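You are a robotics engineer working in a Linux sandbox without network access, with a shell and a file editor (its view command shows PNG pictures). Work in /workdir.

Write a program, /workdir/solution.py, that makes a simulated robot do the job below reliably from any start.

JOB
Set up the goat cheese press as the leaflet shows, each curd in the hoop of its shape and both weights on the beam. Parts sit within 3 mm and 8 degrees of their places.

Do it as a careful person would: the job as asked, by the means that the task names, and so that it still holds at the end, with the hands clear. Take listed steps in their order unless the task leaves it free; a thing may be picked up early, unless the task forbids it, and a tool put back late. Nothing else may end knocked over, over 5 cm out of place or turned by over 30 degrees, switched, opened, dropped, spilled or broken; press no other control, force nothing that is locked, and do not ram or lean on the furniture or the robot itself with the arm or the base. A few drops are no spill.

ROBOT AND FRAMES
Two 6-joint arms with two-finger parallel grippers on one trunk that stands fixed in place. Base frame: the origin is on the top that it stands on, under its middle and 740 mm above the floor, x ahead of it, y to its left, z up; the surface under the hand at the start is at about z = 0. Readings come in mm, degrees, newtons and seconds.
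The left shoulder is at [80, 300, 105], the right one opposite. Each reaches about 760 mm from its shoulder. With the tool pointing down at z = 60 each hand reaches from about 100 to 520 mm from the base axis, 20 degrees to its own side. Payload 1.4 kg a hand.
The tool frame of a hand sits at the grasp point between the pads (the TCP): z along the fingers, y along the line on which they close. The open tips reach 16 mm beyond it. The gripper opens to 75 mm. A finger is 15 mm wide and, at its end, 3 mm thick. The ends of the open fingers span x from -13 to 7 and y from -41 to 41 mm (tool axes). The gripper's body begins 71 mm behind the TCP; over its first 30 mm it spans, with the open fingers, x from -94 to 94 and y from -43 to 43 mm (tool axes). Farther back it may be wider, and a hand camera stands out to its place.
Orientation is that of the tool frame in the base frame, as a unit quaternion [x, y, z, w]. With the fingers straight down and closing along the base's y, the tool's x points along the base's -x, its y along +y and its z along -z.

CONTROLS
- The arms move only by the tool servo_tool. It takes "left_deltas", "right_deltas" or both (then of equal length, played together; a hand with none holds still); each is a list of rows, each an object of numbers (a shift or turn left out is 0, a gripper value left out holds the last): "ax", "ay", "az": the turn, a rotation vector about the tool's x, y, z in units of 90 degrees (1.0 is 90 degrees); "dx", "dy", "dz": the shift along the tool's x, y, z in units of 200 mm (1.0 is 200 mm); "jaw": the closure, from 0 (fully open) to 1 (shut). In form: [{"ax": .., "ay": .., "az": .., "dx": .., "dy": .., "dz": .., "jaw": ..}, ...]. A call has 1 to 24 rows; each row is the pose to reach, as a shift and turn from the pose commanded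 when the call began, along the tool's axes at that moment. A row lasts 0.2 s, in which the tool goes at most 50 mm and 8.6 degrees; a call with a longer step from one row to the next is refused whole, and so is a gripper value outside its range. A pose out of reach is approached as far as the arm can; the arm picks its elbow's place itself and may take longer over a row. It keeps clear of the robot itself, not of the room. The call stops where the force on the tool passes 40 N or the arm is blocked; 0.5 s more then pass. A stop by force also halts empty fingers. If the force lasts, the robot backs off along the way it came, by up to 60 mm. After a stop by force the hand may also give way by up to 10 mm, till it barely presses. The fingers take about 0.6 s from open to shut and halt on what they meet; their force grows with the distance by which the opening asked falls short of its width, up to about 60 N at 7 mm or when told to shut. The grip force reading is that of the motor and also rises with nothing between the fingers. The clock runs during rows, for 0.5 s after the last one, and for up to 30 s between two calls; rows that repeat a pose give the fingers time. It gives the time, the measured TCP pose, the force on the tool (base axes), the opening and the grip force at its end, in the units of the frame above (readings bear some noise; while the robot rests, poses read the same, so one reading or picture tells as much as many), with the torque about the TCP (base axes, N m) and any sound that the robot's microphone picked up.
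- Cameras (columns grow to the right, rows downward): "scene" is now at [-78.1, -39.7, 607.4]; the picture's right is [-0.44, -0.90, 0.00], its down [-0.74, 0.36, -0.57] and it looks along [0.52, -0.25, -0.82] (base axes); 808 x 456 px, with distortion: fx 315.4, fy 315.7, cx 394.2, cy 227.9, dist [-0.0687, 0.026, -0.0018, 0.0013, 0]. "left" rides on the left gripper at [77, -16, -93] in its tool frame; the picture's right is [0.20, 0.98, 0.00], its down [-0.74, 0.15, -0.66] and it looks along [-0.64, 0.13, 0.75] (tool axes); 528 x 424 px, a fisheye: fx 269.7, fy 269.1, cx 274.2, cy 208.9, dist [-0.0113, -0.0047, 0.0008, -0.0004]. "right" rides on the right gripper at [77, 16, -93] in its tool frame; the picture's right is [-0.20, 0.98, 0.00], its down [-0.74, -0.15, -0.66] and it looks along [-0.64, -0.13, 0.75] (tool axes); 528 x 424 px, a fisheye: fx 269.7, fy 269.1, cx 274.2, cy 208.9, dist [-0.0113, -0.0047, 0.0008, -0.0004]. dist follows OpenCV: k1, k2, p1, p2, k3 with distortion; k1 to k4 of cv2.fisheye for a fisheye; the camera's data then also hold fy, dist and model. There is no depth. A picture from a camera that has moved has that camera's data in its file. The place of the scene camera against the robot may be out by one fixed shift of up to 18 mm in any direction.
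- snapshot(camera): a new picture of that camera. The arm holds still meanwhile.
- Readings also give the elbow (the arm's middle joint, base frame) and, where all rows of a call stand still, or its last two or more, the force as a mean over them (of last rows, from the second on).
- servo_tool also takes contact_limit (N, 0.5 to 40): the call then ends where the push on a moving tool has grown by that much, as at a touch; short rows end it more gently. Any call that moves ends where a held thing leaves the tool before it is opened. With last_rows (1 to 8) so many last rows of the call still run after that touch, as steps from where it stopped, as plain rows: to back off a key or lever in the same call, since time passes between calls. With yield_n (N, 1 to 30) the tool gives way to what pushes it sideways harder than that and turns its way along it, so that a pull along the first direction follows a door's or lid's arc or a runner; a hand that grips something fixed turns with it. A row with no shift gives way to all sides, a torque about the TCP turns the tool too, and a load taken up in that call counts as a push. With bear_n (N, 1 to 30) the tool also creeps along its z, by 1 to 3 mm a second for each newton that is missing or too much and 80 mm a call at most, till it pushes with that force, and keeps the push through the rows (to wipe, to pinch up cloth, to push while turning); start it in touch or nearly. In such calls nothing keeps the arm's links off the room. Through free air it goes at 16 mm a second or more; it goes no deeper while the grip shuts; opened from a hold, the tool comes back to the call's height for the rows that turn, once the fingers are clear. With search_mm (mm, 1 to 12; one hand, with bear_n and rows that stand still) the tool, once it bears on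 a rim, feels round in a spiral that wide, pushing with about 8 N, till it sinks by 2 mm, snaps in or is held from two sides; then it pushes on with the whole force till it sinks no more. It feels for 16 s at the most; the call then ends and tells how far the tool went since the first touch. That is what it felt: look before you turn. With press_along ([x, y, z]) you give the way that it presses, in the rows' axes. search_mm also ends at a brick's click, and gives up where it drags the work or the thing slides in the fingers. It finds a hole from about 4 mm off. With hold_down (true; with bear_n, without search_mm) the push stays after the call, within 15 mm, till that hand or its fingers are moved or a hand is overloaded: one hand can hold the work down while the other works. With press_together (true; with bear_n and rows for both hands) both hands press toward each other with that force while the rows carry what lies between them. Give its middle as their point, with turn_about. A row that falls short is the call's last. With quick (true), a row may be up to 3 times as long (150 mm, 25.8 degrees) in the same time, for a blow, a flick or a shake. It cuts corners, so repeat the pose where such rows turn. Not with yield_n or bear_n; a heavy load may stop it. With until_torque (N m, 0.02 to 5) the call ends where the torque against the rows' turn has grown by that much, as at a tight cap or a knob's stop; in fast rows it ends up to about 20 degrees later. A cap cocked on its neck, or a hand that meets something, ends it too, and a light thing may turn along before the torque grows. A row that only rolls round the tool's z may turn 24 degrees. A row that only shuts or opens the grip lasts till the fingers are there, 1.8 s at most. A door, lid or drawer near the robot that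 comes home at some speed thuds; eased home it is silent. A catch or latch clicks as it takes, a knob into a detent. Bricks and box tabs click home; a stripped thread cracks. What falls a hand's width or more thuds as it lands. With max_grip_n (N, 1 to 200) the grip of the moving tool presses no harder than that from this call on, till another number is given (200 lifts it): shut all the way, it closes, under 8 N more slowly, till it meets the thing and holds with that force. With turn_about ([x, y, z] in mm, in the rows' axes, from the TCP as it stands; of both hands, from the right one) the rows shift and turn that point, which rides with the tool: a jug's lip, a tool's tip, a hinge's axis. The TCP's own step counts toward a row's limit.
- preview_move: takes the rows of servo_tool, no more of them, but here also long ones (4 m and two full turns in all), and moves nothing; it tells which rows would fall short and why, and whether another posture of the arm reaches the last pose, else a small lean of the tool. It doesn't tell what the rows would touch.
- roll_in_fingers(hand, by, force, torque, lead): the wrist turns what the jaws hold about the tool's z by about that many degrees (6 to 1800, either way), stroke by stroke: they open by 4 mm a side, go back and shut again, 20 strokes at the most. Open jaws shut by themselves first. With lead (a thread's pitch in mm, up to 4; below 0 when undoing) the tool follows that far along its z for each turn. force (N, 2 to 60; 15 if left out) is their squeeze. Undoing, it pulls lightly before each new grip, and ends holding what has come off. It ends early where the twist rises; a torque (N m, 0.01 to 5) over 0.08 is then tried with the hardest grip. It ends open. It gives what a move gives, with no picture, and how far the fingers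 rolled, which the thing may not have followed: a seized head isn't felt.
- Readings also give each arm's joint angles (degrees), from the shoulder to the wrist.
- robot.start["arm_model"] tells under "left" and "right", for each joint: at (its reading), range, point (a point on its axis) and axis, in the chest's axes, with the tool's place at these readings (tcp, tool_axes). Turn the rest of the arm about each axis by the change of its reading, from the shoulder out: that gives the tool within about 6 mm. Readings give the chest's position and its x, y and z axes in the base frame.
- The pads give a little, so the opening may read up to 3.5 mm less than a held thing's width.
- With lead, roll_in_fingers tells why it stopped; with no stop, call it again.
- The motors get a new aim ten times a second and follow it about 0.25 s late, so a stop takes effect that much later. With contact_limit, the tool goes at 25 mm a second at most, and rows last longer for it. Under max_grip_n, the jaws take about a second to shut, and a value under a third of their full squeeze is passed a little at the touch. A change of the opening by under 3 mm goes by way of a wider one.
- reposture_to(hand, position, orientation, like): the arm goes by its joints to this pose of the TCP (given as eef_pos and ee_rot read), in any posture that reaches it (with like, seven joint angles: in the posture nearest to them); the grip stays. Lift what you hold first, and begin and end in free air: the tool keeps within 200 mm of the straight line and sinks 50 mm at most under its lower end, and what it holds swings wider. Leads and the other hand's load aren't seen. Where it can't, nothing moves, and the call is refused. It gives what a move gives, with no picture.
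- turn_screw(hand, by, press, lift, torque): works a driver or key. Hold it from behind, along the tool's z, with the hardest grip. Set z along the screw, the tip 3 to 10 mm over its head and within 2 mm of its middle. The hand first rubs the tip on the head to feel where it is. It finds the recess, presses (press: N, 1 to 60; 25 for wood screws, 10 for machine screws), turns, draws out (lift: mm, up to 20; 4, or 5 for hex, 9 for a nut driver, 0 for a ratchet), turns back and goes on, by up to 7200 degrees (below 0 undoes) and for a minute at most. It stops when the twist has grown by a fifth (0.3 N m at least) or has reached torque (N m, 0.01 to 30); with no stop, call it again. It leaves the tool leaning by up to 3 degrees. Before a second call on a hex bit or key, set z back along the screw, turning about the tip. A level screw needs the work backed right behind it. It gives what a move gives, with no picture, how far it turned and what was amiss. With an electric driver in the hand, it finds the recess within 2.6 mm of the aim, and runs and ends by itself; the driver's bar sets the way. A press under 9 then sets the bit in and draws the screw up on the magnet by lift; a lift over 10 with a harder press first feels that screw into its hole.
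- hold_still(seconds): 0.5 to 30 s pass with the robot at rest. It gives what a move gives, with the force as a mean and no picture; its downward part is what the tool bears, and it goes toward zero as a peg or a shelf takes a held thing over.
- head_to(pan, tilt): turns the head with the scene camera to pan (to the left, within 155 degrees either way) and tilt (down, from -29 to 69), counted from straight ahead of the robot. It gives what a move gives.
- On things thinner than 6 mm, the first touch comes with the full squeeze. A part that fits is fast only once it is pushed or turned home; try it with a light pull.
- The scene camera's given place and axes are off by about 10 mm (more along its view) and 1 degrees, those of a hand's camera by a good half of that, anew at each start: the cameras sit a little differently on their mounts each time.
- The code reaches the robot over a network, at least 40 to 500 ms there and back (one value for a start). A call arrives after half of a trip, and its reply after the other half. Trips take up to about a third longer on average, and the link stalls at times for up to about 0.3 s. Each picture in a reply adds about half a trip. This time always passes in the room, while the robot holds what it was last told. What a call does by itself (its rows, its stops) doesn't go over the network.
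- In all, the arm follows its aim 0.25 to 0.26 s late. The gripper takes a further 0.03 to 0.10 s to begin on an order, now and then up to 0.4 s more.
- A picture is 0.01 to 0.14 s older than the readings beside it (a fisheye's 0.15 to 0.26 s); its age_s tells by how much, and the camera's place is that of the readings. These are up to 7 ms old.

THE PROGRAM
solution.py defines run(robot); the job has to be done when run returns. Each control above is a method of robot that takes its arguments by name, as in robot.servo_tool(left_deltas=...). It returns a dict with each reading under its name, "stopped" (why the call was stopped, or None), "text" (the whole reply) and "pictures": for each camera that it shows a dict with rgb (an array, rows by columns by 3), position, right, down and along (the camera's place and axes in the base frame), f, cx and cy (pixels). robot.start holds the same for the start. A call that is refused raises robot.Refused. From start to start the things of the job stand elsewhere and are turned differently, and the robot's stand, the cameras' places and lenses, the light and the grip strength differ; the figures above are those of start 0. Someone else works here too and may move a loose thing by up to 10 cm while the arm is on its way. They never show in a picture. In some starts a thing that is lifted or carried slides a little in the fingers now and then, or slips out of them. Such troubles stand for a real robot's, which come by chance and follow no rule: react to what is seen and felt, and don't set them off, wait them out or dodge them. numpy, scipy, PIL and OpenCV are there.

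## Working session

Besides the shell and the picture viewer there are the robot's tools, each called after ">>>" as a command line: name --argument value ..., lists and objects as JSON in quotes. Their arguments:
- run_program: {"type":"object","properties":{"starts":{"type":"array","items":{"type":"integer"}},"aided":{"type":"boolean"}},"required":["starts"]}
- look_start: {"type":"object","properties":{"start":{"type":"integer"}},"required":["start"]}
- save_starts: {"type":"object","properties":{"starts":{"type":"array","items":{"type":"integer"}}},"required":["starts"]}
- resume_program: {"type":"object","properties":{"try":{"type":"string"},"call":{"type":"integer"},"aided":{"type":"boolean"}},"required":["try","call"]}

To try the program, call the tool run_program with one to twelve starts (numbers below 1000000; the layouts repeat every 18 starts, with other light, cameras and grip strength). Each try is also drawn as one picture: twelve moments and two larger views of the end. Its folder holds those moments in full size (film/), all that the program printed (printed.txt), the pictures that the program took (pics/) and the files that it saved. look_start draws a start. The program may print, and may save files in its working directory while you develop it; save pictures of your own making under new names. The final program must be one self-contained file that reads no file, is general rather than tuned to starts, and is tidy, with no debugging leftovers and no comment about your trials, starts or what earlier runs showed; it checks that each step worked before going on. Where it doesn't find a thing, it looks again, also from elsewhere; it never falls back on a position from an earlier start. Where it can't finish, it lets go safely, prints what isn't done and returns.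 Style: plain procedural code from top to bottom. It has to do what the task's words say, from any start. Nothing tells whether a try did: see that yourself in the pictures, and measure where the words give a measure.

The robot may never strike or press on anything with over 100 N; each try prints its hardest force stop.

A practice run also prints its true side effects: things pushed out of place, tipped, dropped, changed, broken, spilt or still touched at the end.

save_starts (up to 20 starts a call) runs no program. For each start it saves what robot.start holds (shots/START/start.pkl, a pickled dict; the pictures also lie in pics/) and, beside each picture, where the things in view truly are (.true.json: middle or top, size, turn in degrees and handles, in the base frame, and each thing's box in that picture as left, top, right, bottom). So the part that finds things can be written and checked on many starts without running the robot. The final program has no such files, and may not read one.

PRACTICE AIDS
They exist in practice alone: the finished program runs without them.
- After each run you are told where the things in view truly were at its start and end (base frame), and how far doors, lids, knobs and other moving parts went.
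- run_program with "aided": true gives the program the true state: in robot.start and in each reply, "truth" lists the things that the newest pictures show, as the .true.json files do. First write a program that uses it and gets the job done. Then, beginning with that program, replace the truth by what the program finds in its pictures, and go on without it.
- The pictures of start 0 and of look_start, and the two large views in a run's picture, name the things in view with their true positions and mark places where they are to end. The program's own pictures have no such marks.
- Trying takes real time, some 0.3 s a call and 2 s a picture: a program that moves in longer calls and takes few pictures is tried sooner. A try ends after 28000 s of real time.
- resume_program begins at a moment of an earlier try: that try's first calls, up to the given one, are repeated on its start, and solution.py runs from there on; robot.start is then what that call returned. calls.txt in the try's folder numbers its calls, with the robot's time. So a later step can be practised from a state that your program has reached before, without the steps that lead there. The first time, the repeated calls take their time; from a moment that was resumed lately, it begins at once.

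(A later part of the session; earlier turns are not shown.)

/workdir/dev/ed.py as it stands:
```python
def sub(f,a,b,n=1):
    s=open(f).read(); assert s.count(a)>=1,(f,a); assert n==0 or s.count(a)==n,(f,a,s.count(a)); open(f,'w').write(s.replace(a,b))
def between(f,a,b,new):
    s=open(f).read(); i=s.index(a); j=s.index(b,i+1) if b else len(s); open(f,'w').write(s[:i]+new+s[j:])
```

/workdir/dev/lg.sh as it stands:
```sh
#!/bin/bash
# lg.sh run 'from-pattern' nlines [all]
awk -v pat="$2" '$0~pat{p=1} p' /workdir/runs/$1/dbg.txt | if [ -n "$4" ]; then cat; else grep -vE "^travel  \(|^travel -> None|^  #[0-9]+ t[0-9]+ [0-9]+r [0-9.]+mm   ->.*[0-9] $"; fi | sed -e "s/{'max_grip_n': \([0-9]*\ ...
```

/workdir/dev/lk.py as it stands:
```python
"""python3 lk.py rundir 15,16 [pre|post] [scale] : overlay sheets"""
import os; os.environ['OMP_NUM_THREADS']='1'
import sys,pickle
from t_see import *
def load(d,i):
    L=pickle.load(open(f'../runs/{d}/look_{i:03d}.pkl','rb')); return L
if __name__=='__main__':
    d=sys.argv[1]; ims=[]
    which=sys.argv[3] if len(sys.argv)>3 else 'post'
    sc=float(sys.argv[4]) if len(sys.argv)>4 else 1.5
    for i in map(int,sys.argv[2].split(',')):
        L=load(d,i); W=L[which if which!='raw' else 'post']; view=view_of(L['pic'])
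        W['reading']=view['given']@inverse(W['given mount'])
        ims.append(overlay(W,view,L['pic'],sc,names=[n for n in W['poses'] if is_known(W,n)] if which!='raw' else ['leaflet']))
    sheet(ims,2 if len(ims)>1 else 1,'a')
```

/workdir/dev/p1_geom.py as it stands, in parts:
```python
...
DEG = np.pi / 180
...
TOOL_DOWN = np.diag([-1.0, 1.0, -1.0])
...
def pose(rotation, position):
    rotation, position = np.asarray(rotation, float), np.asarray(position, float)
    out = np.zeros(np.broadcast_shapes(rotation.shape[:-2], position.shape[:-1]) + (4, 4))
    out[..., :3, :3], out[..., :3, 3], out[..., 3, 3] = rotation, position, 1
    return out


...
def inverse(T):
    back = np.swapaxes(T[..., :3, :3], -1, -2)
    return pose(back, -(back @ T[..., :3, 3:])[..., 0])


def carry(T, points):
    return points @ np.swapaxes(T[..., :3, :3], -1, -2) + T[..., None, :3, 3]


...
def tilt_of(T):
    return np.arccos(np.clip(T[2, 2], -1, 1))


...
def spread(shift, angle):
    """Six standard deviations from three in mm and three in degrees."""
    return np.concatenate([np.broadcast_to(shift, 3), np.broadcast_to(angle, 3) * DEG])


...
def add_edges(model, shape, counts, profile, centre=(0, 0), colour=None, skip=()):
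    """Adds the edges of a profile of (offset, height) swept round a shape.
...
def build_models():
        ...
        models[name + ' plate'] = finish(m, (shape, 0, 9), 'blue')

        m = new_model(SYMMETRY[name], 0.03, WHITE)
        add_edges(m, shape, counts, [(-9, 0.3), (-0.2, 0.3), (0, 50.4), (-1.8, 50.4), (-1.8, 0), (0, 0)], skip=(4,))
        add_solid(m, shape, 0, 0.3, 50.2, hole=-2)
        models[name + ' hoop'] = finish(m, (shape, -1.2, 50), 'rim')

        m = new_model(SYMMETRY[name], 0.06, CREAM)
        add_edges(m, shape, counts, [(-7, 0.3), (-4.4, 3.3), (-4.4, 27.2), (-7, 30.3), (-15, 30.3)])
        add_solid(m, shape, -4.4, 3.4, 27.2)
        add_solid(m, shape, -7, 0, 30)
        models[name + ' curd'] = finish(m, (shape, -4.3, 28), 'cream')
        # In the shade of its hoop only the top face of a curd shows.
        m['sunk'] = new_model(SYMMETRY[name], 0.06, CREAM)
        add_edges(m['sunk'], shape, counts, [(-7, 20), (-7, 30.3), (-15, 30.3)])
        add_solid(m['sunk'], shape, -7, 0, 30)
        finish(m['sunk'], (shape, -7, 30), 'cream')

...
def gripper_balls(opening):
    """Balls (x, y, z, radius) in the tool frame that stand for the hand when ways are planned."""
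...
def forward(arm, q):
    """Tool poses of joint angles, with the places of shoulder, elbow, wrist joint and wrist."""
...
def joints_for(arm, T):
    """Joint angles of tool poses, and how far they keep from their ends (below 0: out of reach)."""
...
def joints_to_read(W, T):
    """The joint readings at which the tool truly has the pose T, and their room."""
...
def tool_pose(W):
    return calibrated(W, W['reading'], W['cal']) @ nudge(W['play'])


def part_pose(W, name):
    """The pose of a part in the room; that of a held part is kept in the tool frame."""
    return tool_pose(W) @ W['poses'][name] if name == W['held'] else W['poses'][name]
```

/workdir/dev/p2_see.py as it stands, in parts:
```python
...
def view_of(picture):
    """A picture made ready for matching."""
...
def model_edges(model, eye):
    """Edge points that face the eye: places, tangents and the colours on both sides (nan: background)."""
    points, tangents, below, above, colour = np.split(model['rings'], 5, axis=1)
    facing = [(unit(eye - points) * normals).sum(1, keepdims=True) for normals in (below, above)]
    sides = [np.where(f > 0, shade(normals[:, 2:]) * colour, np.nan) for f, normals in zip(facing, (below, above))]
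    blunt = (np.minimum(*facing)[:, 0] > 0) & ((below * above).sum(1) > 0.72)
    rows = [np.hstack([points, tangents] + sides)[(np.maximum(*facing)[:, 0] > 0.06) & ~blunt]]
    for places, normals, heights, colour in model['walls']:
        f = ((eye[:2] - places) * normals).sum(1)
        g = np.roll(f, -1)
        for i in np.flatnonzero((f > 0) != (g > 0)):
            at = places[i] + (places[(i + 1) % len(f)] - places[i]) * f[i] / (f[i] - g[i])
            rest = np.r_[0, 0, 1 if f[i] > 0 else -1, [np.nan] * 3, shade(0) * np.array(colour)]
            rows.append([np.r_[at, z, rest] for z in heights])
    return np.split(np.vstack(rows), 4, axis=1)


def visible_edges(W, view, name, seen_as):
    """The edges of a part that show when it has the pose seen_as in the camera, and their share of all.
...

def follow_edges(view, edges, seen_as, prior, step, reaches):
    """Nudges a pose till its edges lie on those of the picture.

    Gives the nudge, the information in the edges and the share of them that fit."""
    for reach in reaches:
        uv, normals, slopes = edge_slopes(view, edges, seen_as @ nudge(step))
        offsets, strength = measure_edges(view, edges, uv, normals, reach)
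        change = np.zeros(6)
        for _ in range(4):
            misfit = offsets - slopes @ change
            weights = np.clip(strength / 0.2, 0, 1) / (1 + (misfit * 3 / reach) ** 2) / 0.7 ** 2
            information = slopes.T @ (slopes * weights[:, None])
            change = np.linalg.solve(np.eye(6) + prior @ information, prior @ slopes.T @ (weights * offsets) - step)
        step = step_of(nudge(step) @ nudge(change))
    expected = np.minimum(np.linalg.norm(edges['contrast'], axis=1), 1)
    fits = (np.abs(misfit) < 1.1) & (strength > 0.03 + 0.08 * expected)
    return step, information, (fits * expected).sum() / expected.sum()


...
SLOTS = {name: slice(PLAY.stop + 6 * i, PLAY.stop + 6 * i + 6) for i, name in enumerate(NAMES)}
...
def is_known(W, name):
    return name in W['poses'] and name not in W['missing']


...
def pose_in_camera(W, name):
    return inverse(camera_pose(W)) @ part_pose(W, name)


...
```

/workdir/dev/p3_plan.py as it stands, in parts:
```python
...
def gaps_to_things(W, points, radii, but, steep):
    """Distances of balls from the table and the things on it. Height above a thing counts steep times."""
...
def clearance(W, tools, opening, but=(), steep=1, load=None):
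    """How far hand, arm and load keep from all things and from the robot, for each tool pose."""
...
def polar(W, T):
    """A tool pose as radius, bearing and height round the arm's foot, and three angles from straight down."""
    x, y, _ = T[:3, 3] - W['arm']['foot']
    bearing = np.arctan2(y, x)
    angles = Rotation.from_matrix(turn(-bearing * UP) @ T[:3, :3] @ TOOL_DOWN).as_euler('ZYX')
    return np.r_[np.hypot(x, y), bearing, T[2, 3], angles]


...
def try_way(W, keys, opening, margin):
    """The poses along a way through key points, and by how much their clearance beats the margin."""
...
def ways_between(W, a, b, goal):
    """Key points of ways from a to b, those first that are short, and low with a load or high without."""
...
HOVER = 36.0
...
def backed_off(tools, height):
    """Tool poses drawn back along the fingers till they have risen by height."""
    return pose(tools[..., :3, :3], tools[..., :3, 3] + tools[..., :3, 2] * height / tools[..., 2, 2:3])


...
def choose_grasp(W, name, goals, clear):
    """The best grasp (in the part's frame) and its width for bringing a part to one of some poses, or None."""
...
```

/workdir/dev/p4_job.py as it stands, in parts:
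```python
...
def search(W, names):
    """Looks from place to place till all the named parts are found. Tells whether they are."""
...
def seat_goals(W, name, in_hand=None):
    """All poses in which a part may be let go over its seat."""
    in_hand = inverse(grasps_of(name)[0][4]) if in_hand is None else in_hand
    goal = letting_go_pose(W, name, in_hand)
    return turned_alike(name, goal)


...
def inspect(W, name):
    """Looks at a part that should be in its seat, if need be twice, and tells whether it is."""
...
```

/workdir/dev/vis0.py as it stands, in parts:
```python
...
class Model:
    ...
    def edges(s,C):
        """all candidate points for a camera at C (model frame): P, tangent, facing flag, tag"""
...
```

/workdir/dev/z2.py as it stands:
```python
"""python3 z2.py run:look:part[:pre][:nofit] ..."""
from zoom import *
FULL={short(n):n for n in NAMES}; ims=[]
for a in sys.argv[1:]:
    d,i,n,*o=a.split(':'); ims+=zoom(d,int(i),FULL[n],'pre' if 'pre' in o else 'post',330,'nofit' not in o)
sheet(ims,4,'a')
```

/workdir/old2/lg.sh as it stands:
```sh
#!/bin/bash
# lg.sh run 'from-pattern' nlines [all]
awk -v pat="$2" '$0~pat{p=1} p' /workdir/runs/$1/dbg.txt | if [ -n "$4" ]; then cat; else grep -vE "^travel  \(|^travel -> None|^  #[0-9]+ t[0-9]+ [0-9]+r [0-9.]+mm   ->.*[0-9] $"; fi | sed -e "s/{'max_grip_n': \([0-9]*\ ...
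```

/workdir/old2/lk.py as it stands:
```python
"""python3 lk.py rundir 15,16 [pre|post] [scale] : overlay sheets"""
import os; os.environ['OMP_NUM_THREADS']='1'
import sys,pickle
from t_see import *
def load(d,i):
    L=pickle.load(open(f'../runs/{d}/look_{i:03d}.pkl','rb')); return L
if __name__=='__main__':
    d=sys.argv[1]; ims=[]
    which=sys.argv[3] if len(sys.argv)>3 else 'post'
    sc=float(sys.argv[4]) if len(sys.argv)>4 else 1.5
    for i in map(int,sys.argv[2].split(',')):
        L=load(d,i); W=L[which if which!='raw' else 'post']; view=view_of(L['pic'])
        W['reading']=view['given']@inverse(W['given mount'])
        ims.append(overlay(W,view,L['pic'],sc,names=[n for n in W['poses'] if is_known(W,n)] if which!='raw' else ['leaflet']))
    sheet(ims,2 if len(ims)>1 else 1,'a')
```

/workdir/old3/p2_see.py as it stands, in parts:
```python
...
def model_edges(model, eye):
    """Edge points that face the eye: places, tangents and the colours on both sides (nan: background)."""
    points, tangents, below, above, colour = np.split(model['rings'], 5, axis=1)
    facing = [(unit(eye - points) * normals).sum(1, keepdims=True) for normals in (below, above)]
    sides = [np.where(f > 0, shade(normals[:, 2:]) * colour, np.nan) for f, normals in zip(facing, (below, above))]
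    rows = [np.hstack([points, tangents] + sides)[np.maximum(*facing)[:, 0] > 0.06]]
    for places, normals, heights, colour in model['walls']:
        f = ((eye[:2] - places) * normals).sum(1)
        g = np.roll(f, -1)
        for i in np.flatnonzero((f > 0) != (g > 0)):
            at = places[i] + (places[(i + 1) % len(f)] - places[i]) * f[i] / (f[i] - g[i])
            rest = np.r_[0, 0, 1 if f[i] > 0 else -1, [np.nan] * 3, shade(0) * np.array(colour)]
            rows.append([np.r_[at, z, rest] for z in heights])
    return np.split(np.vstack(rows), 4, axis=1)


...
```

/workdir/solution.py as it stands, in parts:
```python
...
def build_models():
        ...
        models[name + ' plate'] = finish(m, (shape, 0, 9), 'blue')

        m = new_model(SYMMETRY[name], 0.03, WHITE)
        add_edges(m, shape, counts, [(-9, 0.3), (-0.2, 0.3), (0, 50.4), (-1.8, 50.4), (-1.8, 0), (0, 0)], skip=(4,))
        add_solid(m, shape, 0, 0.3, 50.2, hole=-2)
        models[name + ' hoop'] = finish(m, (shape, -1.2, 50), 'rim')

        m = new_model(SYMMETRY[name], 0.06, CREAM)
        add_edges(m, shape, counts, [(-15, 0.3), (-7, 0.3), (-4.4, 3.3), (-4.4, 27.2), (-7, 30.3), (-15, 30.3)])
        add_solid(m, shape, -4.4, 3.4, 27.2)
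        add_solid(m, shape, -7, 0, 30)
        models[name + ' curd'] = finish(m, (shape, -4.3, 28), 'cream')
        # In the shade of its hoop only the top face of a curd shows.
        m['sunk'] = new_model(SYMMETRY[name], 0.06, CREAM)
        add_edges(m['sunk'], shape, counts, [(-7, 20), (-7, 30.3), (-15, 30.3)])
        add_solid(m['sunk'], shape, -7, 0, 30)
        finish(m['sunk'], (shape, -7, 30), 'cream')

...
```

```bash
cd /workdir/dev; python3 - <<'E'
from ed import *
sub('p1_geom.py',"""        add_edges(m, shape, counts, [(-7, 0.3), (-4.4, 3.3), (-4.4, 27.2), (-7, 30.3), (-15, 30.3)])
""","""        add_edges(m, shape, counts, [(-15, 0.3), (-7, 0.3), (-4.4, 3.3), (-4.4, 27.2), (-7, 30.3), (-15, 30.3)])
""")
sub('p2_see.py',"""    blunt = (np.minimum(*facing)[:, 0] > 0) & ((below * above).sum(1) > 0.72)
    rows = [np.hstack([points, tangents] + sides)[(np.maximum(*facing)[:, 0] > 0.06) & ~blunt]]
""","""    rows = [np.hstack([points, tangents] + sides)[np.maximum(*facing)[:, 0] > 0.06]]
""")
E
python3 - <<'E'
import glob,re,collections
short=lambda n:''.join(w[0] for w in n.split()) if ' ' in n else n[:3]
tot=collections.Counter(); bad=[]
for d in sorted(glob.glob('../runs/01[237]_start*')):
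    L=open(d+'/dbg.txt').read().split('\n'); name=None; phase=None
    for l in L:
        w=l.split()
        if l.startswith('pick_up') and '->' not in l: name=l[8:l.index(' (')]; phase='hover'
        elif l.startswith('close_on') and '->' not in l: phase='low'
        elif l.startswith(('close_on ->','pick_up ->')): phase=None
        elif l.startswith(' L') and phase:
            m=re.search(r' '+short(name)+r'([!+]?)(\d+)/(\d+)',l); tot[phase]+=1
            if not m or m[1]=='!': bad.append((d[8:],w[0],phase,name,m and m[0],'MISSING' in l))
print(tot); [print(*b) for b in bad]
E
```

```text
Counter({'hover': 415, 'low': 405})
012_start0 L83 low oval curd  oc!67/1 False
012_start3 L60 low square curd  sc!63/3 False
012_start3 L82 low oval curd  oc!56/3 False
012_start6 L65 low square curd  sc!49/2 True
012_start7 L69 low square curd  sc!58/6 False
012_start7 L76 low round curd  rc!49/2 False
012_start7 L83 hover oval curd  oc!10/4 False
012_start7 L84 low oval curd  oc!25/9 False
012_start7 L86 hover oval curd  oc!35/3 False
012_start7 L87 low oval curd  oc!8/6 False
013_start19 L14 hover square plate  sp!0/0 True
013_start19 L68 low round curd  rc!62/1 False
013_start19 L75 low oval curd  oc!66/4 False
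017_start44 L7 hover tray  tra!53/1 False
017_start44 L8 low tray  tra!64/1 False
017_start44 L12 hover tray  tra!57/5 False
017_start44 L13 low tray  tra!59/0 False
```

```bash
cd /workdir/dev; ./lg.sh 012_start7 'put_in_place oval curd' 40 | cut -c1-200; OMP_NUM_THREADS=1 python3 z2.py 012_start7:83:oc 012_start7:84:oc 012_start7:86:oc 012_start7:87:oc
```

```text
put_in_place oval curd (call 273, real 814s)
pick_up oval curd (call 273, real 814s)
  #274 t493 2r 0.0mm 0.0 g200 -> [352.0 -180.0 125.6] F [-0.8 0.3 -1.2] op 75.2 0.1 
 L83 oc!10/4 boa87/2   tool [496.9 -707.6 64.8]
close_on oval curd (call 277, real 822s)
  #279 t503 6r 46.7mm  cl -> [513.2 -730.3 45.9] F [-3.1 3.1 1.5] op 75.2 0.0 
 L84 oc!25/9 boa85/5   tool [538.2 -713.2 43.1]
close_on -> False
pick_up -> False
  #282 t509 18r 167.2mm   -> [406.4 -638.3 54.9] F [-2.2 2.3 -0.3] op 75.2 0.0  REACH: row 11 (row 11: joint 4 at its end (1 is at the shoulder); short by 8.0 mm and 3.0 degre
travel -> fell short
 L85 bea98/4 boa86/1 sw99/1 oc+65/7 of80/2   tool [427.5 -628.1 51.2]
pick_up oval curd (call 283, real 835s)
  #284 t510 2r 0.0mm 0.262 g200 -> [405.6 -638.2 55.2] F [-1.9 1.6 -0.3] op 54.9 0.0 
 L86 boa76/15 oc!35/3 bea68/16   tool [534.9 -652.2 65.2]
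close_on oval curd (call 287, real 845s)
  #288 t520 7r 49.9mm  cl -> [508.2 -703.1 40.7] F [-3.4 3.1 -0.5] op 54.9 0.1 
 L87 boa68/10 oc!8/6   tool [537.1 -691.4 37.3]
  #293 t526 2r 0.0mm 1.0 g14 -> [507.6 -706.4 35.6] F [3.9 -2.5 2.8] op 38.9 10.5 
close_on -> True
 L88 boa!47/0 oc!12/3 bea96/0   tool [535.1 -677.9 42.0]
    oc vs seat [223.7 -450.8 -30.5] [0.7 27.7] inhand [19.0 -0.0 26.5]  | truth z [17.0, 48.0] tilt 1 err [25.5 10.3 -6.0 -1.0]
pick_up -> True
set_in_seat oval curd (call 295, real 861s)
line_up oval curd (call 298, real 894s)
 L89 sf100/2 rf100/1 sh!61/1 oh71/1 rh94/1 tra81/1 bas97/2 oc97/16   tool [309.3 -241.4 122.4]
    oc vs seat [1.0 -0.2 56.0] [1.6 1.7] inhand [14.8 -0.1 22.0] [-1.9 1.0 -1.0] | truth z [97.0, 128.0] tilt 1 err [1.0 1.4 0.5 2.1]
 L90 sf100/2 rf100/0 sh!64/1 oh77/1 rh88/1 tra77/1 bas98/7 oc94/1   tool [307.9 -241.3 116.2]
    oc vs seat [0.0 0.3 50.1] [0.3 -0.1] inhand [14.8 -0.1 21.8] [-1.9 0.8 -1.1] | truth z [91.0, 122.0] tilt 1 err [0.8 2.5 0.6 1.3]
line_up -> True
  #304 t550 5r 15.5mm  cl -> [315.6 -243.5 98.3] F [0.2 -0.5 -0.1] op 38.9 10.9 
 L91 sf100/1 sh!54/2 rf100/1 tra69/1 rh81/1 oh79/1 bas96/3 oc90/0   tool [308.9 -241.7 102.3]
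    oc vs seat [1.1 -0.2 36.3] [0.3 -0.1] inhand [14.7 -0.2 21.8] [-1.9 0.7 -1.2] | truth z [77.0, 108.0] tilt 1 err [0.9 1.0 0.8 1.4]
  #306 t552 2r 0.0mm 0.388 g200 -> [315.5 -243.7 98.3] F [-0.2 -0.3 0.0] op 46.0 0.1 
set_in_seat -> True
inspect oval curd (call 307, real 912s)
 L92 tra73/2 bas99/1 rf100/1 oh83/10 rh85/1 bea100/4 sh92/2 oc100/2 sc100/1 sw96/1   tool [337.1 -216.5 124.9]
    oc vs seat [0.6 -0.8 -0.1] [0.1 -1.5] | truth z [41.0, 71.0] tilt 0 err [0.4 0.5 0.4 -0.0]
SEATED? oval curd est True [1.0 -0.1 0.1 -1.5] true True [2.1 -0.4 0.0 0.0 -1.0]
inspect -> True
```

View /workdir/v/a.png

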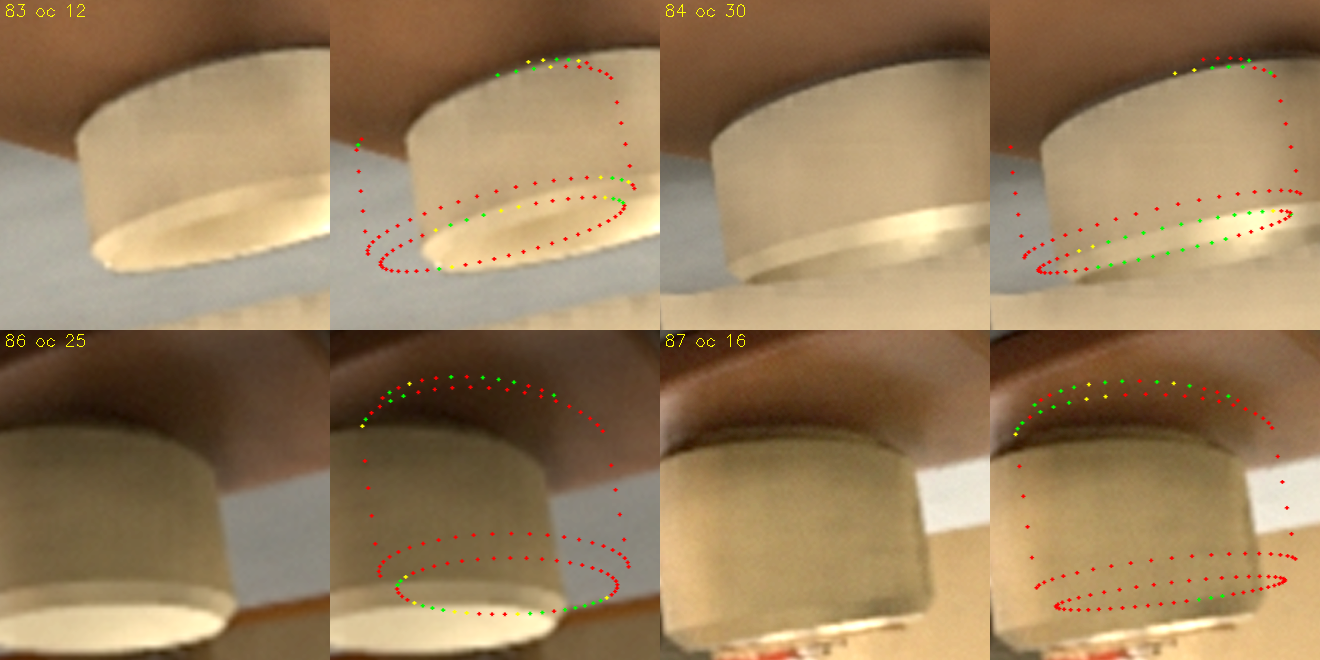

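```bash
cd /workdir/dev; OMP_NUM_THREADS=1 python3 - <<'E'
from t_plan import *
np.set_printoptions(precision=1,suppress=True,linewidth=200)
for i in range(80,90):
    L=pickle.load(open(f'../runs/012_start7/look_{i:03d}.pkl','rb')); W=L['post']; P=L['pre']
    t=[(t['centre'],t['yaw']) for t in L['truth'] if t['name']=='oval curd']
    print(i,t,part_pose(P,'oval curd')[:3,3],part_pose(W,'oval curd')[:3,3],'q',joints_for(W['arm'],W['reading'])[0]/DEG,'play',W['play'][:3],W['play'][3:]/DEG,'\n     cal',W['cal'][:10]/DEG,W['cal'][10:13],'board',W['poses']['board'][:2,3],np.sqrt(np.diag(W['cov'])[SLOTS['oval curd']])[:3])
E
OMP_NUM_THREADS=1 python3 lk.py 012_start7 83,84,85,86 post
```

```text
80 [([510.0, -711.0, 23.0], -85.0)] [ 547.4 -712.6    0.6] [ 547.4 -712.6    0.6] q [ 25.9 -11.  118.5  43.1  85.4 -14.2] play [-0.5  0.  -0.1] [-0.  -0.1 -0. ] 
     cal [ 3.1  0.6 -0.9 -0.4  0.1  7.5  0.   0.1  0.5  0.7] [ -0.6 -14.8  -0.1] board [ 401.3 -736.7] [1.4 1.9 0.2]
81 [([510.0, -711.0, 23.0], -85.0)] [ 547.4 -712.6    0.6] [ 547.4 -712.6    0.6] q [ 26.1 -11.1 122.7  38.8  85.7 -13.7] play [-0.7 -0.5 -0. ] [ 0.  -0.   0.1] 
     cal [ 3.1  0.6 -0.9 -0.4  0.1  7.5  0.   0.1  0.5  0.7] [ -0.6 -14.8  -0.1] board [ 401.3 -736.8] [1.4 1.9 0.2]
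82 [([510.0, -711.0, 23.0], -85.0)] [ 547.4 -712.6    0.6] [ 542.5 -714.2    0.7] q [19.5 19.2 82.  79.2 89.6 18.5] play [ 0.7  0.5 -0.2] [ 0.  -0.  -0.2] 
     cal [ 3.1  0.6 -0.9 -0.4  0.1  7.5  0.   0.1  0.5  0.7] [ -0.7 -14.8  -0.1] board [ 401.2 -736.8] [2.5 2.  0.2]
83 [([510.0, -711.0, 23.0], -85.0)] [ 542.5 -714.2    0.7] [ 542.4 -714.2    0.7] q [-50.1  48.5  56.3  36.9  65.5 -35.8] play [ 0.4 -0.2 -0.3] [ 0.1 -0.  -0. ] 
     cal [ 3.1  0.6 -0.9 -0.4  0.1  7.5  0.   0.1  0.5  0.8] [ -0.7 -14.8  -0.2] board [ 401.3 -736.7] [2.5 2.  0.2]
84 [([510.0, -713.0, 23.0], -84.0)] [ 542.4 -714.2    0.7] [ 542.4 -714.2    0.7] q [-47.9  57.8  45.8  35.1  65.2 -33.5] play [-0.3 -0.3 -0.8] [ 0.1 -0.1 -0.1] 
     cal [ 3.1  0.7 -0.9 -0.4  0.1  7.5  0.   0.1  0.5  0.8] [ -0.7 -14.8  -0.3] board [ 401.4 -736.8] [2.5 2.  0.2]
85 [([503.0, -713.0, 23.0], -69.0)] [ 542.4 -714.2    0.7] [ 537.1 -702.6    0.7] q [-42.2  65.1  19.6  90.2  87.  -37. ] play [ 1.  -0.5  0.5] [-0.1  0.1  0.1] 
     cal [ 3.1  0.7 -0.9 -0.3  0.   7.5  0.   0.1  0.5  0.8] [ -0.8 -14.7  -0.4] board [ 401.4 -736.9] [1.  2.  0.2]
86 [([503.0, -713.0, 23.0], -69.0)] [ 537.1 -702.6    0.7] [ 537.1 -702.6    0.7] q [-29.9  56.6  42.2  51.8 133.1  42.4] play [-0.1 -0.3  0.3] [-0.  -0.  -0.1] 
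     cal [ 3.1  0.7 -0.9 -0.3  0.   7.5  0.   0.1  0.5  0.8] [ -0.8 -14.7  -0.3] board [ 401.4 -736.9] [1.  2.  0.2]
87 [([507.0, -716.0, 23.0], -70.0)] [ 537.1 -702.6    0.7] [ 537.1 -702.6    0.7] q [-33.4  63.9  35.1  48.5 131.6  38.5] play [-0.  -0.1  0.1] [-0. -0. -0.] 
     cal [ 3.1  0.7 -0.9 -0.3  0.   7.5  0.   0.1  0.5  0.8] [ -0.8 -14.7  -0.3] board [ 401.4 -736.9] [1.  2.  0.2]
88 [([511.0, -701.0, 32.0], -72.0)] [ 535.9 -685.    10.1] [ 535.3 -685.7   10.4] q [-32.5  60.7  39.7  48.4 131.3  39.3] play [-0.3 -0.1  0.2] [-0. -0. -0.] 
     cal [ 3.1  0.7 -0.9 -0.3  0.   7.5  0.   0.1  0.5  0.7] [ -0.8 -14.7  -0.3] board [ 401.4 -736.9] [0.9 0.5 1.3]
89 [([313.0, -241.0, 112.0], 79.0)] [ 312.6 -235.7   89.9] [ 312.6 -235.1   96.9] q [ -7.5 -20.8 129.8  47.9  45.2 -65.7] play [-0.7  0.2  0.3] [-0.1 -0.1 -0.1] 
     cal [ 3.1  0.7 -0.9 -0.3  0.   7.5  0.   0.1  0.5  0.6] [ -0.8 -14.7  -0.3] board [ 401.4 -736.9] [0.6 0.4 0.3]
```

View /workdir/v/a.png

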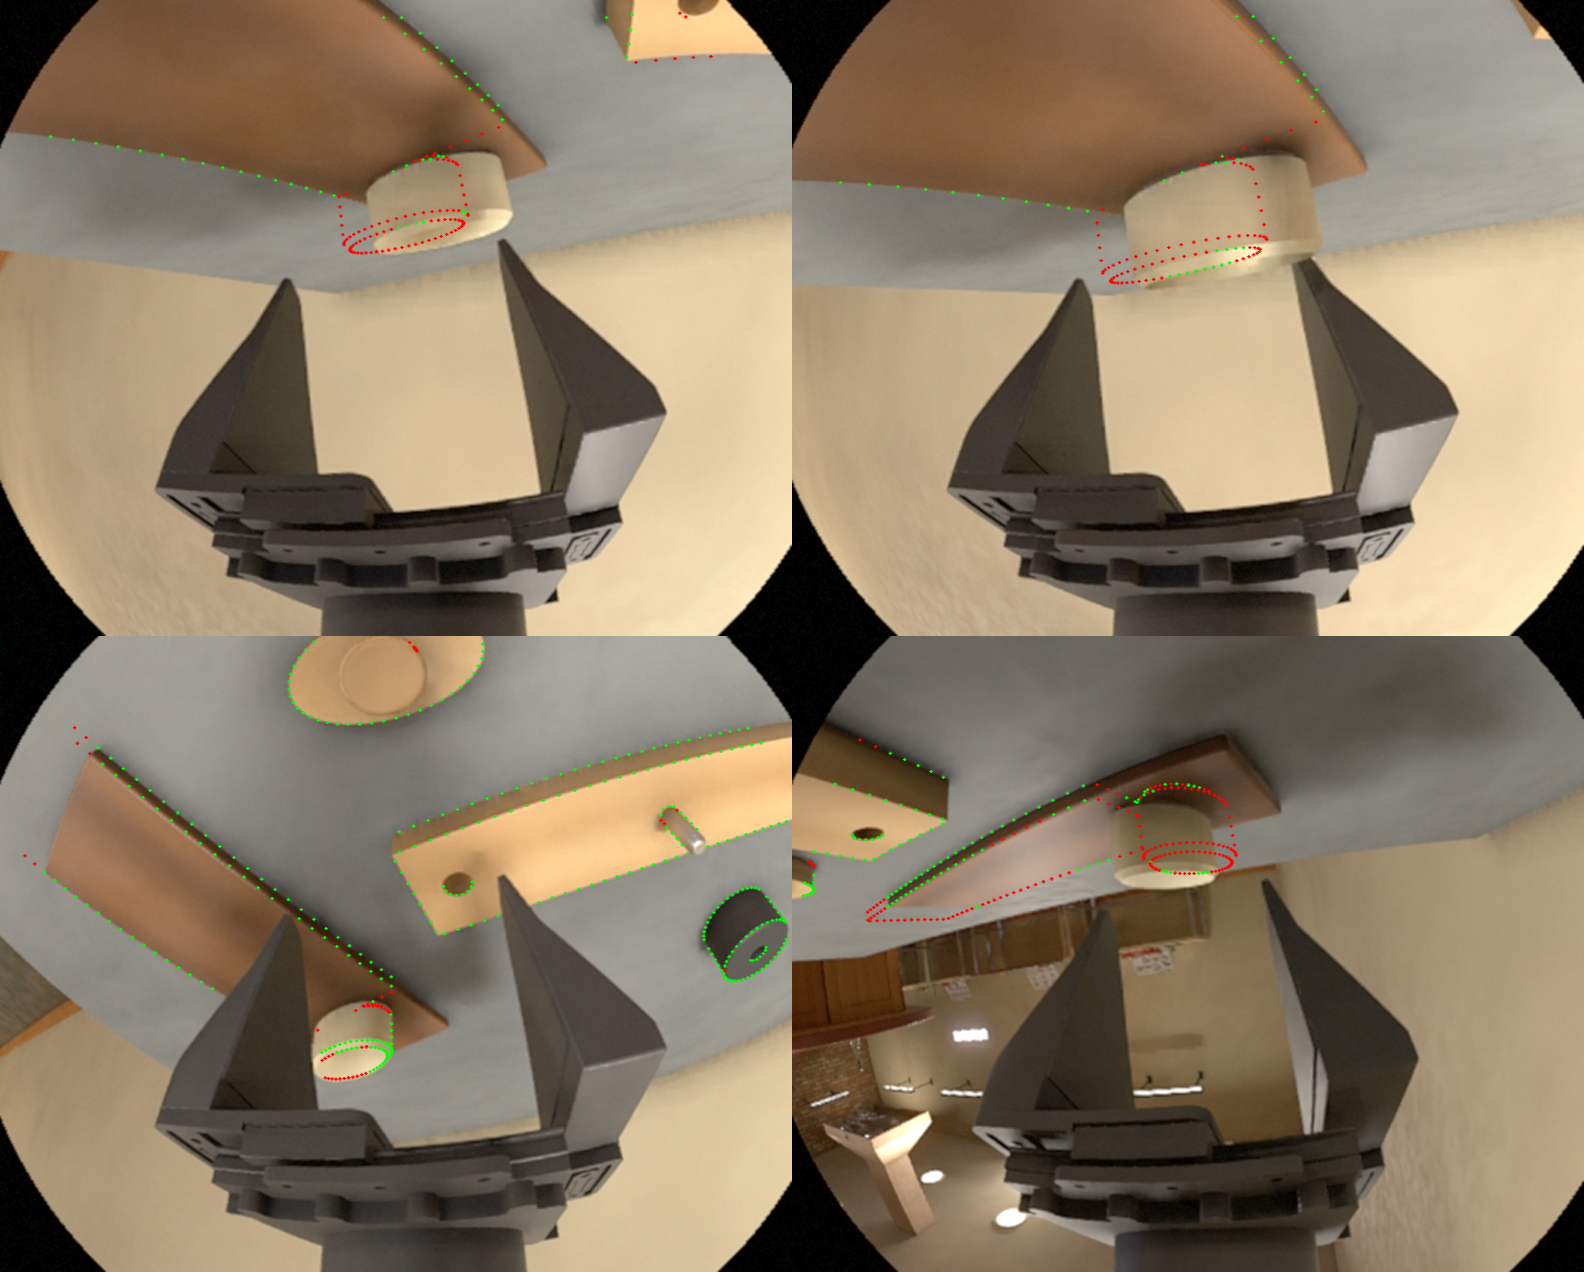

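```bash
cd /workdir/dev; python3 - <<'E'
from ed import *
sub('p2_see.py','''    Gives the nudge, the information in the edges and the share of them that fit."""''','''    Gives the nudge, the information in the edges and the share of them that fit. The sides of a long
    part fit wherever it lies along them, so its ends have to fit as well."""''')
sub('p2_see.py','''    return step, information, (fits * expected).sum() / expected.sum()
''','''    ends = (np.abs(edges['tangents'][:, 1]) > 0.95) & (np.abs(edges['points'][:, 0]) > 100)
    support = np.average(fits, weights=expected)
    if ends.sum() >= 8:
        support = min(support, np.average(fits[ends], weights=expected[ends]) + 0.35)
    return step, information, support
''')
E
cat > t_ends.py <<'E'
from t_plan import *
import p2_see as S, re, inspect
new=S.follow_edges; ns=dict(S.__dict__); exec(inspect.getsource(new).replace('>= 8','>= 8e9'),ns); old=ns['follow_edges']
res={}
for f in sorted(glob.glob(sys.argv[1]))[::int(sys.argv[2])]:
    L=pickle.load(open(f,'rb')); W=L['post']; v=view_of(L['pic'])
    for n in ('base','tray','beam','board'):
        if not is_known(W,n): continue
        sa=pose_in_camera(W,n); e=visible_edges(W,v,n,sa)
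        if len(e['points'])<=20: continue
        pr=np.diag(spread(.5,.2)**2); a=old(v,e,sa,pr,np.zeros(6),(2.5,2))[2]; b=new(v,e,sa,pr,np.zeros(6),(2.5,2))[2]
        k=n+('S' if n in W['seated'] else 'H' if n==W['held'] else ''); res.setdefault(k,[]).append((a,b))
        if a>.68 and b<.5: print(f[8:],k,round(a,2),round(b,2),round(e['share'],2))
for k,r in res.items(): r=np.array(r); print(k,len(r),'old<.68',(r[:,0]<.68).sum(),'new<.68',(r[:,1]<.68).sum(),'old<.5',(r[:,0]<.5).sum(),'new<.5',(r[:,1]<.5).sum())
E
OMP_NUM_THREADS=1 python3 t_ends.py '../runs/01[23]_start*/look_*.pkl' 2 > /tmp/e1 & OMP_NUM_THREADS=1 python3 t_ends.py '../runs/017_start*/look_*.pkl' 2 >/tmp/e2; wait; cat /tmp/e1 /tmp/e2 | cut -c1-100 | awk '/look/{k=$1; sub(/\/.*/,"",k); k=k" "$2; c[k]++; if(c[k]==1)e[k]=$0; next} {print} END{for(k in c) print c[k], e[k]}' | sort -k2
```

```text
1 012_start5/look_122.pkl board 0.8 0.35 0.53
7 012_start7/look_075.pkl board 0.71 0.49 0.89
2 013_start27/look_056.pkl board 0.83 0.43 0.54
12 013_start30/look_007.pkl board 0.73 0.35 0.82
trayH 28 old<.68 0 new<.68 0 old<.5 0 new<.5 0
beamH 29 old<.68 0 new<.68 0 old<.5 0 new<.5 0
beamH 34 old<.68 0 new<.68 0 old<.5 0 new<.5 0
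board 350 old<.68 16 new<.68 42 old<.5 4 new<.5 32
board 356 old<.68 1 new<.68 3 old<.5 0 new<.5 1
trayH 37 old<.68 4 new<.68 4 old<.5 3 new<.5 4
tray 43 old<.68 3 new<.68 3 old<.5 1 new<.5 2
beam 456 old<.68 0 new<.68 0 old<.5 0 new<.5 0
beam 473 old<.68 0 new<.68 0 old<.5 0 new<.5 0
tray 48 old<.68 0 new<.68 0 old<.5 0 new<.5 0
trayS 508 old<.68 35 new<.68 35 old<.5 2 new<.5 2
trayS 529 old<.68 49 new<.68 49 old<.5 4 new<.5 4
base 613 old<.68 5 new<.68 5 old<.5 1 new<.5 1
base 631 old<.68 5 new<.68 6 old<.5 2 new<.5 2
beamS 66 old<.68 0 new<.68 0 old<.5 0 new<.5 0
beamS 73 old<.68 0 new<.68 0 old<.5 0 new<.5 0
```

```bash
cd /workdir/dev; for s in 43 50; do grep -B5 -A3 "no free way" ../runs/017_start$s/dbg.txt | cut -c1-170; echo; done | head -70; ./lg.sh 017_start49 'put_in_place round follower' 32 | cut -c1-170
```

```text
put_in_place -> True
put_in_place first weight (call 447, real 1465s)
pick_up first weight (call 447, real 1465s)
  #448 t760 2r 0.0mm 0.05733333333333335 {'max_grip_n': 200} -> [293.1 -294.8 215.5] F [-0.5 0.6 -0.6] op 70.5 0.1 
travel  (call 448, real 1466s)
travel -> no free way
 L119 bea95/1 tra+66/3 bas92/0 sw99/0 fw98/0 lea99/0 boa100/0 oh81/1 rh79/1 sh82/1   play [0.1 0.6 -0.2] tool [298.7 -287.7 218.7]
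travel  (call 449, real 1473s)
travel -> no free way
 L120 bea95/0 bas89/1 sw98/0 fw97/0 tra75/1 lea99/0 boa100/0 oh77/0 rh78/0 sh82/1   play [0.1 0.6 -0.2] tool [298.7 -287.8 218.7]
travel  (call 450, real 1479s)
travel -> no free way
 L121 bea95/0 bas89/1 sw98/0 fw98/0 tra76/0 lea99/0 boa100/0 oh73/0 rh76/0 sh76/1   play [0.1 0.7 -0.2] tool [298.8 -287.8 218.7]
travel  (call 451, real 1485s)
  #452 t770 16r 308.0mm   -> [509.9 -446.9 61.9] F [-0.3 0.3 0.4] op 70.5 0.0 

put_in_place -> True
put_in_place first weight (call 470, real 1616s)
pick_up first weight (call 470, real 1616s)
  #471 t856 2r 0.0mm 0.05733333333333335 {'max_grip_n': 200} -> [297.6 -303.0 207.8] F [0.9 -0.7 0.3] op 70.5 0.0 
travel  (call 471, real 1618s)
travel -> no free way
 L130 bea93/1 tra75/1 boa100/0 bas98/0 fw99/1 sh78/1 oh85/1 lea93/3   play [0.3 0.0 -0.1] tool [311.6 -309.9 210.3]
travel  (call 472, real 1624s)
travel -> no free way
 L131 bea93/0 tra73/1 boa100/0 bas97/0 fw97/1 sh79/1 oh82/1 lea93/3   play [0.3 0.1 -0.1] tool [311.6 -309.8 210.3]
travel  (call 473, real 1632s)
  #474 t865 15r 289.2mm   -> [536.0 -370.2 57.3] F [3.8 0.5 -0.1] op 70.5 0.0 

put_in_place round follower (call 357, real 1225s)
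pick_up round follower (call 357, real 1225s)
  #358 t634 2r 0.0mm 0.469 g200 -> [312.7 -382.5 163.9] F [-0.6 -0.1 0.0] op 39.7 0.1 
 L97 rf92/1 sw90/2 bas100/3   tool [230.1 18.0 75.0]
close_on round follower (call 360, real 1234s)
  #362 t642 5r 32.1mm  cl -> [228.7 25.5 37.6] F [1.4 1.7 0.4] op 39.7 0.1 
 L98 rf92/1   tool [231.1 18.2 37.0]
  #365 t646 2r 0.0mm 1.0 g30 -> [229.9 26.6 35.7] F [-0.3 -0.1 0.1] op 20.8 27.3 
close_on -> True
 L99 rf100/0 sw95/2   tool [232.1 19.6 47.2]
    rf vs seat [-28.0 232.0 -58.8] [0.6 0.0] inhand [0.6 -0.0 35.2]  | truth z [12.0, 52.0] tilt 0 err [1.8 -0.8 0.6 0.7]
pick_up -> True
set_in_seat round follower (call 367, real 1245s)
  #368 t655 17r 182.6mm   -> [326.2 -122.1 90.3] F [-0.7 -0.2 -0.5] op 0.1 3.5 STOP stopped in row 17 (right hand): the held thing left the tool; the commanded pose is no
travel -> stopped in row 17 (right hand): the held thing left the tool; the commanded pose is now the measured one
set_in_seat -> False
lose  (call 368, real 1258s)
  #369 t656 2r 0.0mm 0.589 g200 -> [326.8 -121.4 91.4] F [-2.1 -0.5 -0.6] op 31.1 0.0 
lose -> None
 L100 bas95/2 bea99/0 tra79/3 fw97/2 rh89/1 oh90/0 rc100/3 sw97/1 lea100/0 new rf  tool [325.0 -129.1 133.5]
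put_in_place -> False
put_in_place round follower (call 371, real 1262s)
pick_up round follower (call 371, real 1262s)
  #372 t660 2r 0.0mm 0.469 g200 -> [327.1 -122.5 132.6] F [-0.6 -0.9 -0.1] op 40.1 0.0 
 L101 rf84/1 bas90/1 rh98/2 fw93/1 tra71/0 bea98/0 lea100/0   tool [297.8 -80.4 72.0]
close_on round follower (call 374, real 1269s)
  #375 t665 5r 33.7mm  cl -> [299.5 -69.9 39.3] F [-0.4 -0.2 1.4] op 40.1 0.1 
 L102 rf93/2 bas90/0 bea98/0 fw85/1 tra75/1   tool [298.9 -78.2 39.1]
  #381 t672 2r 0.0mm 1.0 g30 -> [299.2 -72.0 36.2] F [0.2 0.2 0.6] op 20.8 28.5 
close_on -> True
 L103 bas91/1 rf100/1 fw90/2 bea98/0 tra73/1 rh93/0 lea100/0   tool [298.6 -79.1 48.7]
    rf vs seat [39.1 134.1 -57.3] [1.2 0.0] inhand [-0.6 0.1 35.2]  | truth z [13.0, 53.0] tilt 0 err [0.7 -0.7 1.1 0.7]
```

```bash
cd /workdir/dev; cat > t_way.py <<'E'
from t_plan import *
import p4_job as J
np.set_printoptions(precision=1,suppress=True,linewidth=200)
for f,n in (('017_start43/state_447','first weight'),('017_start50/state_470','first weight')):
    W=pickle.load(open(f'../runs/{f}.pkl','rb')); W['opening']=70.5; g=choose_grasp(W,n,J.seat_goals(W,n),24); goal=backed_off(W['poses'][n]@g[0],HOVER)
    a,b=polar(W,tool_pose(W)),polar(W,goal); u=np.array([1,DEG,1,DEG,DEG,DEG]); print(a/u,b/u,joints_to_read(W,np.array([tool_pose(W),goal]))[1]/DEG,joints_to_read(W,tool_pose(W))[0]/DEG)
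    rs=[(try_way(W,k,70.5,18),k) for k in ways_between(W,a,b,goal)]; sp=np.array([r[0][1] for r in rs]); print(len(sp),(sp<-900).sum(),np.sort(sp)[::-1][:8])
    tools,k=rs[sp.argmax()][0][0],rs[sp.argmax()][1]; print(np.array(k)/u); print(clearance(W,tools,70.5)); print(np.array([tilt_of(T@pose(TOOL_DOWN,np.zeros(3))) for T in tools])/DEG)
E
OMP_NUM_THREADS=1 python3 t_way.py
```

```text
[238.4   3.1 218.6  19.1 -14.8   0.2] [494.1 -16.2  59.7   7.5 -15.1  -0. ] [ 3.4 13.6] [  2.3  -8.6  90.6  84.6  85.  -25. ]
140 0 [-19.1 -19.1 -19.1 -19.1 -19.1 -19.1 -19.1 -19.1]
[[238.4   3.1 218.6  19.1 -14.8   0.2]
 [238.4   3.1 218.6  19.1 -14.8   0.2]
 [494.1 -16.2 190.    7.5 -15.1  -0. ]
 [494.1 -16.2  59.7   7.5 -15.1  -0. ]]
[69.  69.  72.8 76.5 80.  83.4 70.1 78.7 84.5 91.2 95.1 95.8 95.7 94.6 92.2 88.4 86.6 82.2 75.8 68.8 60.8 51.2 37.4 25.9 25.3 24.4 20.4 16.1 12.3  7.6  3.3 -1.1 -0.5 16.7 22.9 26.6 17.9]
[14.8 14.8 14.8 14.9 14.9 14.9 14.9 14.9 14.9 14.9 14.9 15.  15.  15.  15.  15.  15.5 16.  17.  18.  19.  20.  21.  22.6 24.6 26.1 24.6 22.6 21.1 19.1 17.6 16.1 15.1 15.1 15.1 15.1 15.1]
[251.7  -2.2 210.2 -26.5 -14.9   0.2] [496.2 -10.3  59.3  -5.2 -15.1  -0. ] [ 2.9 12. ] [-0.4 -5.9 90.  85.1 97.5 28.2]
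140 0 [-14.6 -14.6 -14.6 -14.6 -14.6 -14.6 -14.6 -14.6]
[[251.7  -2.2 210.2 -26.5 -14.9   0.2]
 [251.7  -2.2 210.2 -26.5 -14.9   0.2]
 [496.2 -10.3 110.   -5.2 -15.1  -0. ]
 [496.2 -10.3  59.3  -5.2 -15.1  -0. ]]
[ 43.6  43.6  38.4  34.7  34.2  37.5  43.8  49.9  53.5  59.1  66.2  74.3  82.8  91.6 100.6 109.1 113.5  86.3  88.4  85.7  75.2  60.   43.9  22.    3.4   4.4  17.3  23.9  26.5  17.9]
[14.9 14.9 14.9 14.9 14.9 14.9 14.9 14.9 14.9 14.9 15.  15.  15.  15.  15.  15.  15.  15.  15.  15.  15.1 15.1 15.1 15.1 16.1 15.1 15.1 15.1 15.1 15.1]
```

```bash
cd /workdir/dev; cat >> t_way.py <<'E'
    c=clearance(W,tools,70.5); T=tools[c.argmin()]; print('at',T[:3,3])
    for m in W['poses']:
        x=clearance({**W,'poses':{m:W['poses'][m]}},T[None],70.5)[0]
        if x<20:
            b=gripper_balls(70.5); gp=gaps_to_things({**W,'poses':{m:W['poses'][m]}},carry(T,b[:,:3]),b[:,3],(),1); print(m,x,W['poses'][m][:3,3],gp.min(),b[gp.argmin()],carry(inverse(W['poses'][m])@T,b[None,gp.argmin(),:3]))
E
OMP_NUM_THREADS=1 python3 t_way.py | grep -A3 "^at"
```

```text
at [ 534.5 -438.3  118.9]
beam -1.1383741214422542 [ 286.9 -280.4  110.9] 101.73346749124424 [ 5.  36.8 14.5  1.8] [[ -83.8 -267.3   -6.6]]
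base 8.886670344152847 [ 287.2 -280.4   -0.1] 101.73346749124424 [ 5.  36.8 14.5  1.8] [[ 83.8 267.  103.7]]
[251.7  -2.2 210.2 -26.5 -14.9   0.2] [496.2 -10.3  59.3  -5.2 -15.1  -0. ] [ 2.9 12. ] [-0.4 -5.9 90.  85.1 97.5 28.2]
--
at [ 548.3 -388.8  110. ]
beam 3.388572279943503 [ 303.5 -298.4  110.8] 92.84537634956618 [  5.  -36.8  14.5   1.8] [[133.7 229.7 -15.3]]
```

```bash
cd /workdir/dev; cat >> t_way.py <<'E'
    for T in tools[-9:]:
        q=joints_for(W['arm'],T)[0]; sh,el,jo,wr=forward(W['arm'],q)[1]
        pts=np.array([wr]+[jo+(el-jo)*k for k in (0,.2,.4,.6)]+[sh+(el-sh)*k for k in (.5,.7,.87,1)]); print('Z',T[2,3].round(),q/DEG,el,gaps_to_things(W,pts,np.array([36]*5+[55,68,78,74.]),(),1))
E
OMP_NUM_THREADS=1 python3 t_way.py | grep "^Z" | head -9
```

```text
Z 154.0 [-16.3  56.   13.8  89.3  88.1  -7.2] [ 289.3 -366.9  252.8] [288.9 358.  329.8 301.5 273.3  32.9  12.3  12.5  35.9]
Z 143.0 [-16.3  57.4  13.8  89.8  88.1  -7.2] [ 292.9 -368.   247.1] [276.9 346.9 319.8 292.6 265.5  29.8   8.2   7.6  31.3]
Z 131.0 [-16.3  58.8  13.8  89.9  88.1  -7.2] [ 296.2 -368.9  241.7] [265.6 336.2 310.1 284.  257.9  26.8   4.3   3.3  27. ]
Z 119.0 [-16.3  60.2  13.8  90.   88.1  -7.2] [ 299.3 -369.9  236. ] [254.1 325.2 300.2 275.2 250.1  23.8   0.4  -1.1  22.8]
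Z 107.0 [-16.3  60.   16.9  88.   88.1  -7.2] [ 298.9 -369.7  236.8] [243.1 314.6 291.9 269.1 246.3  24.3   1.   -0.5  23.4]
Z 95.0 [-16.3  54.4  30.8  79.7  88.1  -7.2] [ 285.4 -365.8  258.7] [231.2 302.8 286.7 270.7 254.7  36.3  16.7  17.5  40.7]
Z 83.0 [-16.3  52.4  37.5  75.1  88.1  -7.2] [ 280.  -364.2  266.3] [219.4 290.9 278.8 266.7 254.5  40.8  22.9  24.3  47.4]
Z 72.0 [-16.3  51.1  42.5  71.4  88.1  -7.2] [ 276.7 -363.2  270.7] [207.6 279.1 270.2 261.3 252.4  43.6  26.6  28.4 196.7]
Z 60.0 [-16.3  50.4  46.5  68.   88.1  -7.2] [ 274.6 -362.6  273.3] [195.7 267.2 261.3 255.3 249.3  45.2  28.8  30.8 199.3]
```

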